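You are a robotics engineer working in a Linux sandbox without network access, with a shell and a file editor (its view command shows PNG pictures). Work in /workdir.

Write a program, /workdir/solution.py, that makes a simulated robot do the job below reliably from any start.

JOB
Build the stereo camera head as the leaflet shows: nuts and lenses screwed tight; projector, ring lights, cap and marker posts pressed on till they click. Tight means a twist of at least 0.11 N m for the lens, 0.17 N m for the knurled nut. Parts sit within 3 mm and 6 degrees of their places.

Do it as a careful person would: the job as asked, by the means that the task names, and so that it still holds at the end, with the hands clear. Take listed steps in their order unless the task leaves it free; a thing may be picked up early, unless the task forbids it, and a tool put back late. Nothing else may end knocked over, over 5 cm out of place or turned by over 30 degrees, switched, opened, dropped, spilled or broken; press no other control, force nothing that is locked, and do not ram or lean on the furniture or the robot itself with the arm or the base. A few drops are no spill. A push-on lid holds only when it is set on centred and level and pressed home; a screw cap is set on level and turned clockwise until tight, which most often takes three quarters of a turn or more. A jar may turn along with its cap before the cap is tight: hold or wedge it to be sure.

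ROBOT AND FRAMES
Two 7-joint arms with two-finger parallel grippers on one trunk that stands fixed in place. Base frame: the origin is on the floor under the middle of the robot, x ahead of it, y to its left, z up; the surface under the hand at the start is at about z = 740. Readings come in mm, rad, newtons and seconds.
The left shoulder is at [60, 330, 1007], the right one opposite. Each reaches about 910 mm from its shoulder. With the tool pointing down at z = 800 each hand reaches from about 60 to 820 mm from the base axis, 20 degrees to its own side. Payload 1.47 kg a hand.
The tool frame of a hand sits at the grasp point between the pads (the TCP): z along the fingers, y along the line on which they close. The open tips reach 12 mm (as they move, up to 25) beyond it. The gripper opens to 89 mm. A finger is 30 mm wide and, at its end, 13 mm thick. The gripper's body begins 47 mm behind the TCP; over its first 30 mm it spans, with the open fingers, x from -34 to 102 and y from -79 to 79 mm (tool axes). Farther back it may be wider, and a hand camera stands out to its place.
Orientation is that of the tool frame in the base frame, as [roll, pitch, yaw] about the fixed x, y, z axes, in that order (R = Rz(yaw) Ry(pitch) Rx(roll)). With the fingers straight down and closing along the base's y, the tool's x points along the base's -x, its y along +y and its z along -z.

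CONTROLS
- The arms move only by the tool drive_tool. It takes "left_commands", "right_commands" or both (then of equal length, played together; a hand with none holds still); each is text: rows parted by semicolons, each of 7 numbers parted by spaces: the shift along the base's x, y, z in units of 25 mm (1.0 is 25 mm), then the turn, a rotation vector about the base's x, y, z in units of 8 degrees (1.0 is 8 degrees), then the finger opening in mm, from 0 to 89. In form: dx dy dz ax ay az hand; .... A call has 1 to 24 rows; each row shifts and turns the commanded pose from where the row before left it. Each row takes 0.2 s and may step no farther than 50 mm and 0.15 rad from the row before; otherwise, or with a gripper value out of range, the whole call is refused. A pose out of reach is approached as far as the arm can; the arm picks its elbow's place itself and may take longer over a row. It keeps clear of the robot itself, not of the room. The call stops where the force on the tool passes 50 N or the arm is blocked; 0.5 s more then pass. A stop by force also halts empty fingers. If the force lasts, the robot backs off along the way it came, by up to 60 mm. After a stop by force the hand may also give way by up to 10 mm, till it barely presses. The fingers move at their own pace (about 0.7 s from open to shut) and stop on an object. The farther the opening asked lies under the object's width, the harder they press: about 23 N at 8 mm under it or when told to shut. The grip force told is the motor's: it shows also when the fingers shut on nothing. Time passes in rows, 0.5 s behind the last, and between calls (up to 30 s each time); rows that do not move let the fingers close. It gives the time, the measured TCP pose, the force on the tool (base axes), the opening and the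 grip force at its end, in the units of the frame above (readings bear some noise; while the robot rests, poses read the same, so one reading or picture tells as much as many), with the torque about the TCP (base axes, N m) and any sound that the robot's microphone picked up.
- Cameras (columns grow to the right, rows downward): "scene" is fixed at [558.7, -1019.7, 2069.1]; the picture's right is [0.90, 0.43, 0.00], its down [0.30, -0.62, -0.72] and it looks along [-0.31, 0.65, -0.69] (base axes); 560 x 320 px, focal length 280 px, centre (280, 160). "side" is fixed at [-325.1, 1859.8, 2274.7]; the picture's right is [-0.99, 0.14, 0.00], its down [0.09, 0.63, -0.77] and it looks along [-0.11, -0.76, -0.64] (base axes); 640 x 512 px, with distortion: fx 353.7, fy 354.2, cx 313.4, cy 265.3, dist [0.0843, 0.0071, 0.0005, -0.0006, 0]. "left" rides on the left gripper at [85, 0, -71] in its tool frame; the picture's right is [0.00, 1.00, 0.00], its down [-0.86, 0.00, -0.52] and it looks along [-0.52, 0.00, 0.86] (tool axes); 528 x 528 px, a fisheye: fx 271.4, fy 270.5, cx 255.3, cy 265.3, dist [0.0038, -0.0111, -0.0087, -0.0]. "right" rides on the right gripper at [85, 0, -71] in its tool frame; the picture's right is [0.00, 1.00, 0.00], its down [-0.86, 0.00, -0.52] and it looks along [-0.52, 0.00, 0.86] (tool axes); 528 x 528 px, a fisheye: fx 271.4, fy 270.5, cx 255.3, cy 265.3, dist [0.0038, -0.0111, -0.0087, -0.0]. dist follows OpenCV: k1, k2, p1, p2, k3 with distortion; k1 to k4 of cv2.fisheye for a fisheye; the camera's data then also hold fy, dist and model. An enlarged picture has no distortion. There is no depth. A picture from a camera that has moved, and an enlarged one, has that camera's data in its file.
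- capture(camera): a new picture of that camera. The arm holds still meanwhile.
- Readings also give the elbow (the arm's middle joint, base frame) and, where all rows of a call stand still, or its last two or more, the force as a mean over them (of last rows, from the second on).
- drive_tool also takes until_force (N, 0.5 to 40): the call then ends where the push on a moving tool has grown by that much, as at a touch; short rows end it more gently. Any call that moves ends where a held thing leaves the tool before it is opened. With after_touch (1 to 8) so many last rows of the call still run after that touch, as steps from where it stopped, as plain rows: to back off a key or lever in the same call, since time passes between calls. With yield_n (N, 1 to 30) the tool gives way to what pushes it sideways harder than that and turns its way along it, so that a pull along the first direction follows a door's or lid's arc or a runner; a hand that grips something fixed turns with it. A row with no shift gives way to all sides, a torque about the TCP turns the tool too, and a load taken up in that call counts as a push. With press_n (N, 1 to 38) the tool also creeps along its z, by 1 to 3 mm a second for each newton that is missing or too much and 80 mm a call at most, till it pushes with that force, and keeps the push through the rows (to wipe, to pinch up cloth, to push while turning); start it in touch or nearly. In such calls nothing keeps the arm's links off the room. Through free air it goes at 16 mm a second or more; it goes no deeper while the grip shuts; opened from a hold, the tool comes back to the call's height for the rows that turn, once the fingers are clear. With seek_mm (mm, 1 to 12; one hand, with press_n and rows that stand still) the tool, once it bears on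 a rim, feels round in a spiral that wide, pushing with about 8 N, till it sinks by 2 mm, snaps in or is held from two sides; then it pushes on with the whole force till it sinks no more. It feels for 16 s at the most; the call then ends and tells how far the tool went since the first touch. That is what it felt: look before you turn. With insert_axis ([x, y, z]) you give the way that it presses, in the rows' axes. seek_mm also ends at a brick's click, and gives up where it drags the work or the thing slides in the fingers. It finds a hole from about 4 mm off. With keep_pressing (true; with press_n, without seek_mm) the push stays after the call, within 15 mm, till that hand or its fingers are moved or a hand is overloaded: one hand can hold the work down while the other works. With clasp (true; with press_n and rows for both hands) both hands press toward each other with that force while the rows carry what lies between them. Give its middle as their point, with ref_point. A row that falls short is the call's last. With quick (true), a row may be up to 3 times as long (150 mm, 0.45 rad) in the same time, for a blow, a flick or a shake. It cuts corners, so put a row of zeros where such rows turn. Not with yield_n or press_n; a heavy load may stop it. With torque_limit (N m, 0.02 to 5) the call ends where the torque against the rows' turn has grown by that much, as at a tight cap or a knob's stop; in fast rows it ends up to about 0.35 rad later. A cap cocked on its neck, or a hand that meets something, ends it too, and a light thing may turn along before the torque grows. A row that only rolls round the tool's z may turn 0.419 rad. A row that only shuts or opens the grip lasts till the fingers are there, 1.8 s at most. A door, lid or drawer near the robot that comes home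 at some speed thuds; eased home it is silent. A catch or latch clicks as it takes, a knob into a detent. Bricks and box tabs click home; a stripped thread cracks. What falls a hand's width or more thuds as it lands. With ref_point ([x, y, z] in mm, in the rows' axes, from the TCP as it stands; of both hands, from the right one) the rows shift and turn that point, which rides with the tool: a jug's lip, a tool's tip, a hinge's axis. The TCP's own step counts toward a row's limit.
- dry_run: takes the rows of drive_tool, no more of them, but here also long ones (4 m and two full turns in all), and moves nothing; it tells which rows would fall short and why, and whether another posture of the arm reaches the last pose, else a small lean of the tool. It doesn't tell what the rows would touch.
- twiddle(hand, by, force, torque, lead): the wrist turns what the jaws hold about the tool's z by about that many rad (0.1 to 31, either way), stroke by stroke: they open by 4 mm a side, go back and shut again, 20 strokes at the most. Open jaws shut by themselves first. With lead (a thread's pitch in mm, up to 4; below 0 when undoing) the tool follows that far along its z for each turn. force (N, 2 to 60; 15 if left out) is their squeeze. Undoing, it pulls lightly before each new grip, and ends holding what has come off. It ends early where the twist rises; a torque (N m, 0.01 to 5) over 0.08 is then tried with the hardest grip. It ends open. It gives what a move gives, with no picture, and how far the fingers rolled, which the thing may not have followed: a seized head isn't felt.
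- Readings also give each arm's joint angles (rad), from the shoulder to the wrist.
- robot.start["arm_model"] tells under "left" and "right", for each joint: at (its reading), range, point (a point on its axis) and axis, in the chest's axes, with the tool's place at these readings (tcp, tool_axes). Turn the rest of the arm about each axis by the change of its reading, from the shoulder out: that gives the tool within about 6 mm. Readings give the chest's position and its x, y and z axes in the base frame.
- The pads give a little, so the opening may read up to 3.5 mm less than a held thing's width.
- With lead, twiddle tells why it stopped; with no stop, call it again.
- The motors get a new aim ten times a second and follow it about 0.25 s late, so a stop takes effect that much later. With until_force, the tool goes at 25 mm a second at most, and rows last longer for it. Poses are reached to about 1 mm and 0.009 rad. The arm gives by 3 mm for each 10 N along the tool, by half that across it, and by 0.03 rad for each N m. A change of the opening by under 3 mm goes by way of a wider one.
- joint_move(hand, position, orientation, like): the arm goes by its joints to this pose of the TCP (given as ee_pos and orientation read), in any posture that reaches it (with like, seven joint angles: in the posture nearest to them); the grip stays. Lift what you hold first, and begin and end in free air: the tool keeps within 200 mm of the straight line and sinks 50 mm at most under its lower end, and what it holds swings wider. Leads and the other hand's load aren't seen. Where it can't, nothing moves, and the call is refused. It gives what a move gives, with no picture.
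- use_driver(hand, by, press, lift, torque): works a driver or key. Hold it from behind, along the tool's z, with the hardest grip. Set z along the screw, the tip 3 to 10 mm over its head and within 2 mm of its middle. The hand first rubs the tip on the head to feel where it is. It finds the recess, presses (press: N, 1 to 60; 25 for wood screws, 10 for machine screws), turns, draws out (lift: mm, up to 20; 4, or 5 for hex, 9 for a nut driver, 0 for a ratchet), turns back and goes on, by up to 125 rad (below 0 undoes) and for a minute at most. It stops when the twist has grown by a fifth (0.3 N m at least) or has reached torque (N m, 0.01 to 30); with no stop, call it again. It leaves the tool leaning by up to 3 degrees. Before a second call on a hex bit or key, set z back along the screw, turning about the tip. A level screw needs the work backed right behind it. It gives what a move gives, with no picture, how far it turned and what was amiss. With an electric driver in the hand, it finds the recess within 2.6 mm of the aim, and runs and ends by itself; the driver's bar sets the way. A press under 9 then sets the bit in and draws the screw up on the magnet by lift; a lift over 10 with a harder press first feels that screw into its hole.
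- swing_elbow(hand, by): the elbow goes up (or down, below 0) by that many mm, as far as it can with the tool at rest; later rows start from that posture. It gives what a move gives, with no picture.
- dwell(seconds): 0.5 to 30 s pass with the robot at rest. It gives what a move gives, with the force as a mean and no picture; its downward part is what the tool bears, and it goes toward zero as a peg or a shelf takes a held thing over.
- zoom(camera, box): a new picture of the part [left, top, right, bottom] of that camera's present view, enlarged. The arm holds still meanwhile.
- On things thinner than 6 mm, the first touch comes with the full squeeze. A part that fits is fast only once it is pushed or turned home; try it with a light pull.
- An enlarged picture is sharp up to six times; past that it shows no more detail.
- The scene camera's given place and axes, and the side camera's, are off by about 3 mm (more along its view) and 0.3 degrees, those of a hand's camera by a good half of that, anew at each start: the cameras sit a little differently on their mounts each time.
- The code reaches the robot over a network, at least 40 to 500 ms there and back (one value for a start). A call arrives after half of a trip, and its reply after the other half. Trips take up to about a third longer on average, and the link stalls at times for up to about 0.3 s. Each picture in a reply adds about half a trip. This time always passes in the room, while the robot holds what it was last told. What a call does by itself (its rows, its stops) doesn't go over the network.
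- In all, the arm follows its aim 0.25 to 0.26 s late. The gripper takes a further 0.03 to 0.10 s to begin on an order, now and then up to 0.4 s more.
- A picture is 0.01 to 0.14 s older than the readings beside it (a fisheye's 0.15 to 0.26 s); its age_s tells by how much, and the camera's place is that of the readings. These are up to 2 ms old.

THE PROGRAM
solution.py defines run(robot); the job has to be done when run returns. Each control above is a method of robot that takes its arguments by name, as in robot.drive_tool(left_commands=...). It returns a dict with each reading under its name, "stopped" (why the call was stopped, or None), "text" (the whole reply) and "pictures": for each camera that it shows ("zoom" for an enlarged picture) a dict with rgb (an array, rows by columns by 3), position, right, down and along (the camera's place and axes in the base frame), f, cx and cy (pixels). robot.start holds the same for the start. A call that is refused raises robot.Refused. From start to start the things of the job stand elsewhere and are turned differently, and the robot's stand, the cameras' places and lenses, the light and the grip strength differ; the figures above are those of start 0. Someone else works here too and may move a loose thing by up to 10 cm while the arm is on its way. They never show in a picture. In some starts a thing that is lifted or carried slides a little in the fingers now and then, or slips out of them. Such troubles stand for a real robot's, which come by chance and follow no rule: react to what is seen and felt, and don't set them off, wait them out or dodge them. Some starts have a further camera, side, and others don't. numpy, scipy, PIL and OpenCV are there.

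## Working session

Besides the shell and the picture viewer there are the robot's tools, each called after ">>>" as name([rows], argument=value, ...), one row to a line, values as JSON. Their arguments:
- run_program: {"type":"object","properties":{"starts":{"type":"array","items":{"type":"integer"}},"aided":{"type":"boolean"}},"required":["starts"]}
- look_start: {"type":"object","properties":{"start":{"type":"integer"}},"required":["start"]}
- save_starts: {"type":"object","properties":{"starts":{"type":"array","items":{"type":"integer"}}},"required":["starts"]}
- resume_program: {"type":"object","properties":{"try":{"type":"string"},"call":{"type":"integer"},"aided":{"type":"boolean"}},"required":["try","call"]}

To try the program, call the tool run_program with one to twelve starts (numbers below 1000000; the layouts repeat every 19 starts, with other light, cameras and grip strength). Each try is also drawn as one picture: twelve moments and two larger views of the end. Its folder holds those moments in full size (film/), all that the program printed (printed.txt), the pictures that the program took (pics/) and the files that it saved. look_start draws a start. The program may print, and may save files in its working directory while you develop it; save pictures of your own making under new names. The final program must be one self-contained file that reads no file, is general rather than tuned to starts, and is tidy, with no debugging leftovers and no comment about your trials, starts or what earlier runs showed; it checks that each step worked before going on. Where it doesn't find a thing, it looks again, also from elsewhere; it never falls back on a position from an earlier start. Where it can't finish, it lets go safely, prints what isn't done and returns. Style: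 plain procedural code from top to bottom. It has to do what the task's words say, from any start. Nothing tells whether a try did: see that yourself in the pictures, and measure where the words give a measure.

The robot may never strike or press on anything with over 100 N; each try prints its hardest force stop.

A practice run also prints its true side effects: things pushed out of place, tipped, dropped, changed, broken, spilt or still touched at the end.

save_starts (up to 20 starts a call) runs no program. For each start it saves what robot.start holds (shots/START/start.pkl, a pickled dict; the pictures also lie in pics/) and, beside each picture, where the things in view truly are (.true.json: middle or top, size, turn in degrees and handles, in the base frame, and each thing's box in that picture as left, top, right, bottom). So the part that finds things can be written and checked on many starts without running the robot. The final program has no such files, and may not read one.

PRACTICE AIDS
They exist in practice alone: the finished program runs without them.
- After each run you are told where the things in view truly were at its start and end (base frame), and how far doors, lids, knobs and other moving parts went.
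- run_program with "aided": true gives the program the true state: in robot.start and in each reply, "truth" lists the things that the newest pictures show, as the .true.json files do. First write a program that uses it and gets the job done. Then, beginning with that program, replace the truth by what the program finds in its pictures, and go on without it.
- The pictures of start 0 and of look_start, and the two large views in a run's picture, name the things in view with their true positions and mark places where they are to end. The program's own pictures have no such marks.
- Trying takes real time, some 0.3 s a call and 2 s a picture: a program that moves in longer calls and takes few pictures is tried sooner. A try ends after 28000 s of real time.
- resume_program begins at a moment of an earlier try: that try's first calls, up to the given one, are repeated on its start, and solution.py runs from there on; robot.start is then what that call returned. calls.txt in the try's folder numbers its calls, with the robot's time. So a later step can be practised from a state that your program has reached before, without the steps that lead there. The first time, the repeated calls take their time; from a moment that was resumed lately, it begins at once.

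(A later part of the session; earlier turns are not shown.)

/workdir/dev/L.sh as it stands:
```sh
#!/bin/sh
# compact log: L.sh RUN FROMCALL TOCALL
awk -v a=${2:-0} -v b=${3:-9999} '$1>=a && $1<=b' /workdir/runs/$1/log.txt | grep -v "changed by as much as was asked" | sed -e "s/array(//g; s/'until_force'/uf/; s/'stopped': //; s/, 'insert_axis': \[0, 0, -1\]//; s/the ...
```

>>> run_program(starts=[153,154,157,162], aided=true)

```text
start 153: the program ran to its end; ended at 1799 s after 717 calls; force stops 0; side effects: none; picture: runs/026_start153/film.png
truly, at the start (base frame, mm): face plate middle [696.0, -49.0, 744.0], turned -95.0 degrees; camera module middle [573.0, 181.0, 761.0], turned -66.0 degrees; camera module middle [539.0, -236.0, 761.0], turned -160.0 degrees; dot projector middle [388.0, 311.0, 765.0], turned 79.0 degrees; diffuser cap middle [450.0, -119.0, 746.0], turned 88.0 degrees; lens middle [619.0, 255.0, 759.0], turned -58.0 degrees; ring light middle [465.0, 245.0, 747.0], turned 0.0 degrees; knurled nut middle [763.0, 245.0, 748.0], turned 171.0 degrees; lens middle [569.0, -413.0, 759.0], turned -94.0 degrees; ring light middle [696.0, -261.0, 747.0], turned 68.0 degrees; knurled nut middle [459.0, -218.0, 748.0], turned 133.0 degrees; marker post middle [410.0, 50.0, 789.0], turned 90.0 degrees; marker post middle [410.0, -10.0, 789.0], turned 90.0 degrees; marker post middle [410.0, -70.0, 789.0], turned 90.0 degrees; stereo head body middle [545.0, -10.0, 767.0], turned -90.0 degrees
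truly, at the end (base frame, mm): face plate middle [544.0, -10.0, 782.0], turned -91.0 degrees; camera module middle [545.0, 54.0, 769.0], turned -180.0 degrees; camera module middle [544.0, -74.0, 769.0], turned -90.0 degrees; dot projector middle [544.0, -10.0, 773.0], turned -91.0 degrees; diffuser cap middle [544.0, -10.0, 795.0], turned 178.0 degrees; lens middle [545.0, 54.0, 805.0], turned -72.0 degrees; ring light middle [545.0, 54.0, 794.0], turned -16.0 degrees; knurled nut middle [554.0, 110.0, 795.0], turned 88.0 degrees; lens middle [544.0, -74.0, 805.0], turned -63.0 degrees; ring light middle [543.0, -74.0, 794.0], turned 83.0 degrees; knurled nut middle [551.0, -130.0, 795.0], turned 61.0 degrees; marker post middle [495.0, 91.0, 789.0], turned 104.0 degrees; marker post middle [493.0, -119.0, 789.0], turned 74.0 degrees; marker post middle [594.0, -40.0, 789.0], turned 74.0 degrees; red plug middle [395.0, -518.0, 747.0], turned 0.0 degrees; white plug middle [484.0, -565.0, 746.0], turned 0.0 degrees
Trying again: the projector is not where it was.
Trying again: the projector was dropped on purpose.
Trying again: the camera module was dropped on purpose.
Trying again: the camera module was dropped on purpose.
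Trying again: the face plate was dropped on purpose.
Trying again: the nut was dropped on purpose.
Trying again: the nut was dropped on purpose.
The stereo camera head is built.

start 154: the program ran to its end; ended at 2127 s after 584 calls; force stops 0; side effects: none; picture: runs/026_start154/film.png
truly, at the start (base frame, mm): face plate middle [617.0, -70.0, 744.0], turned 92.0 degrees; camera module middle [362.0, 140.0, 761.0], turned -52.0 degrees; camera module middle [458.0, -305.0, 761.0], turned 78.0 degrees; dot projector middle [643.0, 110.0, 765.0], turned 36.0 degrees; diffuser cap middle [364.0, -420.0, 746.0], turned 129.0 degrees; lens middle [439.0, 184.0, 759.0], turned -12.0 degrees; ring light middle [705.0, 193.0, 747.0], turned -118.0 degrees; knurled nut middle [447.0, 118.0, 748.0], turned 156.0 degrees; lens middle [535.0, -321.0, 759.0], turned -46.0 degrees; ring light middle [657.0, -268.0, 747.0], turned 152.0 degrees; knurled nut middle [656.0, -368.0, 748.0], turned 141.0 degrees; marker post middle [360.0, -50.0, 789.0], turned 90.0 degrees; marker post middle [360.0, -110.0, 789.0], turned 90.0 degrees; marker post middle [360.0, -170.0, 789.0], turned 90.0 degrees; stereo head body middle [495.0, -110.0, 767.0], turned -90.0 degrees; yellow plug middle [522.0, -608.0, 746.0], turned 0.0 degrees
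truly, at the end (base frame, mm): face plate middle [545.0, -91.0, 787.0], turned 175.0 degrees; camera module middle [493.0, -50.0, 769.0], turned -180.0 degrees; camera module middle [494.0, -177.0, 769.0], turned -90.0 degrees; dot projector middle [494.0, -114.0, 773.0], turned 90.0 degrees; diffuser cap middle [364.0, -420.0, 746.0], turned 129.0 degrees; lens middle [439.0, 184.0, 759.0], turned -12.0 degrees; ring light middle [705.0, 193.0, 747.0], turned -118.0 degrees; knurled nut middle [447.0, 118.0, 748.0], turned 156.0 degrees; lens middle [535.0, -321.0, 759.0], turned -46.0 degrees; ring light middle [657.0, -268.0, 747.0], turned 152.0 degrees; knurled nut middle [656.0, -368.0, 748.0], turned 141.0 degrees; marker post middle [360.0, -50.0, 789.0], turned 90.0 degrees; marker post middle [360.0, -110.0, 789.0], turned 90.0 degrees; marker post middle [360.0, -170.0, 789.0], turned 90.0 degrees; stereo head body middle [494.0, -114.0, 767.0], turned -90.0 degrees; red plug middle [345.0, -618.0, 747.0], turned 0.0 degrees
Trying again: the projector was dropped on purpose.
Trying again: the camera module was dropped on purpose.
Trying again: the camera module is not where it was.
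Trying again: the camera module was dropped on purpose.
Trying again: the face plate was dropped on purpose.
Trying again: there is no way to get at the face plate.
Trying again: there is no way to get at the face plate.
Trying again: there is no way to get at the face plate.
Trying again: there is no way to get at the face plate.
Trying again: there is no way to get at the face plate.
Trying again: the face plate is not where it was put.
Trying again: there is no way to get at the face plate.
Trying again: the face plate is not where it was put.
Trying again: there is no way to get at the face plate.
Not done: face plate, nut, nut, lens, lens, cap, ring light, ring light, marker post, marker post, marker post

start 157: the program ran to its end; ended at 4047 s after 1522 calls; force stops 0; side effects: none; picture: runs/026_start157/film.png
truly, at the start (base frame, mm): face plate middle [622.0, 176.0, 744.0], turned -96.0 degrees; camera module middle [700.0, 353.0, 761.0], turned -113.0 degrees; camera module middle [347.0, -288.0, 761.0], turned 155.0 degrees; dot projector middle [451.0, 379.0, 765.0], turned -25.0 degrees; diffuser cap middle [485.0, -110.0, 746.0], turned 131.0 degrees; lens middle [394.0, 215.0, 759.0], turned -153.0 degrees; ring light middle [403.0, 301.0, 747.0], turned 55.0 degrees; knurled nut middle [469.0, 302.0, 748.0], turned 180.0 degrees; lens middle [409.0, -145.0, 759.0], turned 107.0 degrees; ring light middle [566.0, -110.0, 747.0], turned -157.0 degrees; knurled nut middle [445.0, -201.0, 748.0], turned -148.0 degrees; marker post middle [360.0, 150.0, 789.0], turned 90.0 degrees; marker post middle [360.0, 90.0, 789.0], turned 90.0 degrees; marker post middle [360.0, 30.0, 789.0], turned 90.0 degrees; stereo head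 body middle [495.0, 90.0, 767.0], turned -90.0 degrees; leaflet middle [849.0, -10.0, 873.0], turned -82.0 degrees
truly, at the end (base frame, mm): face plate middle [493.0, 92.0, 782.0], turned -90.0 degrees; camera module middle [493.0, 156.0, 769.0], turned -179.0 degrees; camera module middle [493.0, 28.0, 769.0], turned 91.0 degrees; dot projector middle [493.0, 92.0, 773.0], turned 90.0 degrees; diffuser cap middle [493.0, 92.0, 795.0], turned 159.0 degrees; lens middle [493.0, 156.0, 805.0], turned 101.0 degrees; ring light middle [493.0, 156.0, 794.0], turned 41.0 degrees; knurled nut middle [501.0, 212.0, 795.0], turned 157.0 degrees; lens middle [493.0, 28.0, 805.0], turned 152.0 degrees; ring light middle [493.0, 28.0, 794.0], turned -142.0 degrees; knurled nut middle [501.0, -28.0, 795.0], turned -87.0 degrees; marker post middle [443.0, 192.0, 789.0], turned 90.0 degrees; marker post middle [443.0, -18.0, 789.0], turned 4.0 degrees; marker post middle [543.0, 62.0, 789.0], turned 105.0 degrees; red plug middle [345.0, -418.0, 747.0], turned 0.0 degrees; white plug middle [434.0, -465.0, 746.0], turned 0.0 degrees
Trying again: the projector was dropped on purpose.
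Trying again: the camera module was dropped on purpose.
Trying again: the camera module was dropped on purpose.
Trying again: the camera module is not where it was put.
Trying again: the camera module slipped out of the fingers.
Trying again: the face plate was dropped on purpose.
Trying again: the nut was dropped on purpose.
Trying again: the nut is not where it was.
Trying again: the nut was dropped on purpose.
Trying again: the nut is not where it was.
Trying again: the nut is not where it was.
Trying again: there is no way to get at the lens.
Trying again: the lens is not where it was put.
Trying again: the lens is not where it was put.
Trying again: there is no way to get at the lens.
Trying again: there is no way to get at the lens.
Trying again: the marker post slipped out of the fingers.
Trying again: the arm does not reach that far.
Trying again: the arm does not reach that far.
Trying again: the arm does not reach that far.
Trying again: the arm does not reach that far.
The stereo camera head is built.

start 162: the program ran to its end; ended at 2251 s after 939 calls; force stops 0; side effects: none; picture: runs/026_start162/film.png
truly, at the start (base frame, mm): face plate middle [558.0, 62.0, 744.0], turned -89.0 degrees; camera module middle [329.0, 292.0, 761.0], turned 175.0 degrees; camera module middle [389.0, -203.0, 761.0], turned 130.0 degrees; dot projector middle [321.0, -138.0, 765.0], turned 93.0 degrees; diffuser cap middle [323.0, -200.0, 746.0], turned 175.0 degrees; lens middle [340.0, 178.0, 759.0], turned 140.0 degrees; ring light middle [458.0, 264.0, 747.0], turned -142.0 degrees; knurled nut middle [272.0, 123.0, 748.0], turned -128.0 degrees; lens middle [361.0, -415.0, 759.0], turned 174.0 degrees; ring light middle [509.0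, -218.0, 747.0], turned 10.0 degrees; knurled nut middle [392.0, -292.0, 748.0], turned 4.0 degrees; marker post middle [310.0, 50.0, 789.0], turned 90.0 degrees; marker post middle [310.0, -10.0, 789.0], turned 90.0 degrees; marker post middle [310.0, -70.0, 789.0], turned 90.0 degrees; stereo head body middle [445.0, -10.0, 767.0], turned -90.0 degrees; yellow plug middle [472.0, -508.0, 746.0], turned 0.0 degrees
truly, at the end (base frame, mm): face plate middle [444.0, -8.0, 782.0], turned -90.0 degrees; camera module middle [444.0, 56.0, 769.0], turned 1.0 degrees; camera module middle [444.0, -72.0, 769.0], turned -178.0 degrees; dot projector middle [444.0, -8.0, 773.0], turned -90.0 degrees; diffuser cap middle [444.0, -8.0, 795.0], turned -169.0 degrees; lens middle [444.0, 56.0, 805.0], turned 127.0 degrees; ring light middle [443.0, 56.0, 794.0], turned -171.0 degrees; knurled nut middle [452.0, 112.0, 795.0], turned -147.0 degrees; lens middle [444.0, -72.0, 805.0], turned -124.0 degrees; ring light middle [444.0, -72.0, 794.0], turned 46.0 degrees; knurled nut middle [453.0, -128.0, 795.0], turned 1.0 degrees; marker post middle [394.0, 91.0, 789.0], turned 105.0 degrees; marker post middle [395.0, -119.0, 789.0], turned 61.0 degrees; marker post middle [494.0, -38.0, 789.0], turned 90.0 degrees; yellow plug middle [472.0, -508.0, 746.0], turned 0.0 degrees; red plug middle [295.0, -518.0, 747.0], turned 0.0 degrees
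Trying again: the projector was dropped on purpose.
Trying again: the camera module was dropped on purpose.
Trying again: the camera module was dropped on purpose.
Trying again: the face plate was dropped on purpose.
Trying again: the fingers did not get the face plate.
Trying again: the fingers did not get the face plate.
Trying again: the fingers did not get the face plate.
Trying again: the fingers did not get the face plate.
Trying again: the fingers did not get the face plate.
Trying again: the nut was dropped on purpose.
Trying again: the nut was dropped on purpose.
Trying again: the ring light slipped out of the fingers.
The stereo camera head is built.
```

```bash
cd /workdir; F='grep -v " rel \| body 0\| seat \|  thing 0\| load 0\|inspect\|entered True\|pushed True\|the force on\|twidd"'; dev/L.sh 026_start154 200 999 220 | eval $F | tail -75
```

```text
 205 570 drive {'press_n': 6, 'seek_mm': 3} {'it sank and bears again, or is held from two sides', 'went': '[0.7, -2.2, 0.1]'} [495.4, -176.3, 790.3] F [0.6, -0.4, 1.6] gap 36.2
 208 572 == camera module (0, 64)
 208 572 plan ('left', 5, (0.0, 0.0, 0.0, 1.0), 'tilt', 0, 0, 'at', [361.7, 140.4, 740. ]), 'yaw', 129, '->', 90, 52, 52)
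 220 595 DROP camera module [476.3 -22.7 805.3]
 220 595 !! back off the camera module was dropped on purpose score 0.85 [([386.0, 2.0, 761.0], 0), ([495.0, -175.0, 769.0], 0)]
 241 646 examined camera module 0.69 [386.5 3.1 761. ] tilt 0 E [-0.5 -1.1 -0. ] yaw 132.0 tilt 0 cpu 12
 241 646 stock [('face', [617, -70], 0), ('ring', [657, -269], 0), ('ring', [705, 194], 0), ('lens', [439, 185], 0), ('lens', [535, -321], 0), ('mark', [360, -49], 0), ('mark', [360, -110], 0), ('mark', [361, -170], 0), 
 241 646 plan ('right', 5, (0.0, 0.0, 0.0, 1.0), 'tilt', 0, 0, 'at', [386.5, 3.1, 740. ]), 'yaw', -138, '->', -90, 52, 52)
 260 696 drive {'press_n': 6, 'seek_mm': 3} {'it sank and bears again, or is held from two sides', 'went': '[-1.6, -2.3, 0.2]'} [493.3, -50.8, 789.8] F [-0.7, -1.9, 1.8] gap 35.9
 263 698 == face plate (0, 0)
 263 698 raked [0. 0. 0.] 0.0
 263 698 plan ('right', 5, (270.0, 0.0, 0.0, 1.0), 'tilt', 0, 0, 'at', [616.7, -69.8, 740. ]), 'yaw', 92, '->', -90, 74, 74)
 276 725 DROP face plate [582.3 -95.1 809.7]
 276 725 !! back off the face plate was dropped on purpose score 0.66 [([589.0, -99.0, 780.0], 31)]
 297 774 hunt face plate [ 432. 732. -245. 55.] [(0.27, [702, -67, 831], 83), (0.25, [725, -71, 810], 83), (0.18, [582, -122, 775], 81), (0.17, [586, -117, 784], 81), (0.17, [535, -170, 867], 82)] truth [([589.0, -99.0, 
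 304 820 examined face plate 0.67 [721.5 -75.7 876.2] tilt 87 E [-132.5 -23.3 -96.2] yaw 175.0 tilt 31 cpu 97
 304 820 stock [('ring', [657, -269], 0), ('ring', [705, 194], 0), ('lens', [439, 185], 0), ('lens', [535, -321], 0), ('mark', [361, -49], 0), ('mark', [361, -110], 0), ('mark', [361, -170], 0), ('cap', [364, -420], 0), 
 304 820 plan None
 304 820 !! back off there is no way to get at the face plate score 0.35 [([589.0, -99.0, 780.0], 31)]
 325 896 hunt face plate [ 567. 867. -226. 74.] [(0.5, [728, -177, 762], 85), (0.4, [740, -83, 784], 86), (0.39, [736, -141, 764], 86), (0.38, [741, -74, 801], 86), (0.38, [742, -100, 825], 86)] truth [([589.0, -99.0, 78
 332 942 examined face plate 0.39 [ 743.1 -159.7 803.8] tilt 81 E [-154.1 60.7 -23.8] yaw 175.0 tilt 31 cpu 85
 339 987 examined face plate 0.67 [746.8 -91. 721.1] tilt 112 E [-157.8 -8. 58.9] yaw 175.0 tilt 31 cpu 94
 339 987 stock [('ring', [705, 194], 0), ('ring', [657, -268], 0), ('lens', [439, 185], 0), ('lens', [535, -321], 0), ('mark', [360, -50], 0), ('mark', [360, -110], 0), ('mark', [361, -170], 0), ('cap', [364, -420], 0), 
 339 987 plan None
 339 987 !! back off there is no way to get at the face plate score 0.41 [([589.0, -99.0, 780.0], 31)]
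 345 1036 parked right J1 2.794 -> [-0.012, -0.534, -0.04]
 363 1071 hunt face plate [ 601. 901. -241. 59.] [(0.46, [730, -128, 773], 86), (0.39, [742, -79, 800], 84), (0.39, [740, -87, 783], 84), (0.39, [736, -136, 763], 84), (0.38, [742, -90, 802], 84)] truth [([589.0, -99.0, 
 370 1117 examined face plate 0.49 [ 734.1 -115.4 768. ] tilt 109 E [-145.1 16.4 12. ] yaw 175.0 tilt 31 cpu 84
 377 1162 examined face plate 0.68 [728.4 -98. 854.1] tilt 90 E [-139.4 -1. -74.1] yaw 175.0 tilt 31 cpu 97
 377 1162 stock [('ring', [657, -269], 0), ('ring', [705, 194], 0), ('lens', [439, 184], 0), ('lens', [535, -321], 0), ('mark', [360, -50], 0), ('mark', [360, -110], 0), ('mark', [361, -170], 0), ('cap', [364, -420], 0),
 377 1162 plan None
 377 1162 !! back off there is no way to get at the face plate score 0.41 [([589.0, -99.0, 780.0], 31)]
 398 1238 hunt face plate [ 574. 874. -248. 52.] [(0.46, [730, -119, 776], 86), (0.41, [748, -68, 840], 84), (0.39, [737, -141, 766], 84), (0.39, [743, -81, 800], 84), (0.38, [743, -89, 804], 84)] truth [([589.0, -99.0, 
 405 1283 examined face plate 0.69 [ 728.7 -117.7 766.4] tilt 94 E [-139.7 18.7 13.6] yaw 175.0 tilt 31 cpu 87
 405 1283 stock [('ring', [657, -269], 0), ('ring', [705, 194], 0), ('lens', [439, 184], 0), ('lens', [535, -321], 0), ('mark', [360, -50], 0), ('mark', [360, -110], 0), ('mark', [361, -170], 0), ('cap', [364, -420], 0),
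 405 1283 plan None
 405 1283 !! back off there is no way to get at the face plate score 0.36 [([589.0, -99.0, 780.0], 31)]
 411 1332 parked right J1 2.768 -> [-0.007, -0.536, -0.045]
 429 1368 hunt face plate [ 575. 875. -267. 33.] [(0.45, [730, -122, 776], 87), (0.4, [750, -66, 838], 82), (0.4, [748, -76, 822], 82), (0.39, [741, -52, 770], 82), (0.39, [744, -83, 798], 82)] truth [([589.0, -99.0, 780
 436 1413 examined face plate 0.69 [ 729.1 -123.4 767.1] tilt 95 E [-140.1 24.4 12.9] yaw 175.0 tilt 31 cpu 166
 436 1413 stock [('ring', [705, 194], 0), ('ring', [657, -268], 0), ('lens', [439, 185], 0), ('lens', [535, -320], 0), ('mark', [360, -50], 0), ('mark', [361, -110], 0), ('mark', [361, -170], 0), ('cap', [364, -420], 0),
 436 1413 plan None
 436 1413 !! back off there is no way to get at the face plate score 0.42 [([589.0, -99.0, 780.0], 31)]
 457 1500 hunt face plate [ 575. 875. -273. 27.] [(0.45, [730, -130, 777], 87), (0.41, [749, -103, 839], 82), (0.41, [751, -68, 839], 82), (0.4, [728, -163, 781], 86), (0.39, [744, -85, 797], 82)] truth [([589.0, -99.0, 
 464 1546 examined face plate 0.69 [ 728.7 -128.3 766.8] tilt 95 E [-139.7 29.3 13.2] yaw 175.0 tilt 31 cpu 165
 464 1546 stock [('ring', [657, -269], 0), ('ring', [705, 194], 0), ('lens', [439, 185], 0), ('lens', [535, -321], 0), ('mark', [360, -50], 0), ('mark', [360, -110], 0), ('mark', [361, -170], 0), ('cap', [364, -420], 0),
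 464 1546 plan None
 470 1596 dragged [ 724.7 -128.1 767.2] [ 680.6 -119.3 767.2] [([573.0, -96.0, 781.0], 18)]
 476 1606 examined face plate 0.24 [ 667.5 -126.1 813.9] tilt 77 E [-94.5 30.1 -32.9] yaw 174.0 tilt 18 cpu 141
 476 1606 !! back off the face plate is not where it was put score 0.22 [([573.0, -96.0, 781.0], 18)]
 482 1656 parked right J1 2.773 -> [-0.007, -0.538, -0.047]
 500 1699 hunt face plate [ 531. 831. -269. 31.] [(0.46, [735, -84, 762], 94), (0.45, [727, -162, 778], 85), (0.45, [732, -51, 779], 85), (0.45, [733, -127, 764], 94), (0.37, [747, -150, 882], 85)] truth [([573.0, -96.0,
 507 1745 examined face plate 0.68 [731.3 -83.6 761.5] tilt 112 E [-158.3 -12.4 19.5] yaw 174.0 tilt 18 cpu 152
 507 1745 stock [('ring', [657, -269], 0), ('ring', [705, 194], 0), ('lens', [439, 185], 0), ('lens', [535, -321], 0), ('mark', [361, -50], 0), ('mark', [361, -110], 0), ('mark', [361, -170], 0), ('cap', [364, -420], 0),
 507 1745 plan None
 507 1745 !! back off there is no way to get at the face plate score 0.41 [([573.0, -96.0, 781.0], 18)]
 529 1836 hunt face plate [ 585. 885. -234. 66.] [(0.47, [729, -135, 771], 85), (0.46, [736, -82, 762], 94), (0.4, [740, -83, 786], 85), (0.39, [736, -134, 759], 85), (0.39, [742, -78, 800], 85)] truth [([573.0, -96.0, 7
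 536 1882 examined face plate 0.69 [ 727.4 -114.4 748. ] tilt 96 E [-154.4 18.4 33. ] yaw 174.0 tilt 18 cpu 183
 536 1882 stock [('ring', [705, 194], 0), ('ring', [657, -268], 0), ('lens', [439, 185], 0), ('lens', [535, -321], 0), ('mark', [360, -50], 0), ('mark', [360, -110], 0), ('mark', [361, -170], 0), ('cap', [364, -420], 0),
 536 1882 plan None
 542 1932 dragged [ 723.5 -114.3 748.4] [ 679.3 -105.5 748.4] [([545.0, -91.0, 787.0], 19)]
 548 1942 examined face plate 0.18 [ 690.8 -126.1 789.1] tilt 105 E [-145.8 35.1 -2.1] yaw 175.0 tilt 19 cpu 182
 548 1942 !! back off the face plate is not where it was put score 0.03 [([545.0, -91.0, 787.0], 19)]
 554 1991 parked right J1 2.752 -> [-0.016, -0.538, -0.04]
 572 2040 hunt face plate [ 529. 829. -255. 45.] [(0.46, [729, -137, 776], 85), (0.44, [737, -54, 762], 94), (0.39, [735, -144, 760], 85), (0.3, [778, -16, 818], 83), (0.28, [769, 43, 797], 81)] truth [([545.0, -91.0, 78
 579 2086 examined face plate 0.65 [ 733.1 -118.3 766.7] tilt 95 E [-188.1 27.3 20.3] yaw 175.0 tilt 19 cpu 175
 579 2086 stock [('ring', [657, -269], 0), ('ring', [705, 194], 0), ('lens', [439, 184], 0), ('lens', [535, -321], 0), ('mark', [360, -50], 0), ('mark', [361, -110], 0), ('mark', [361, -170], 0), ('cap', [364, -420], 0),
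 579 2086 plan None
 579 2086 !! back off there is no way to get at the face plate score 0.51 [([545.0, -91.0, 787.0], 19)]
 583 2126 truth [('face plat', [545.0, -91.0, 787.0], 175.0, 19), ('camera mo', [493.0, -50.0, 769.0], -180.0, 0), ('camera mo', [494.0, -177.0, 769.0], -90.0, 0), ('dot proje', [494.0, -114.0, 773.0], 90.0, 0), ('diffus
 583 2126 end built 3 cpu 4737
```

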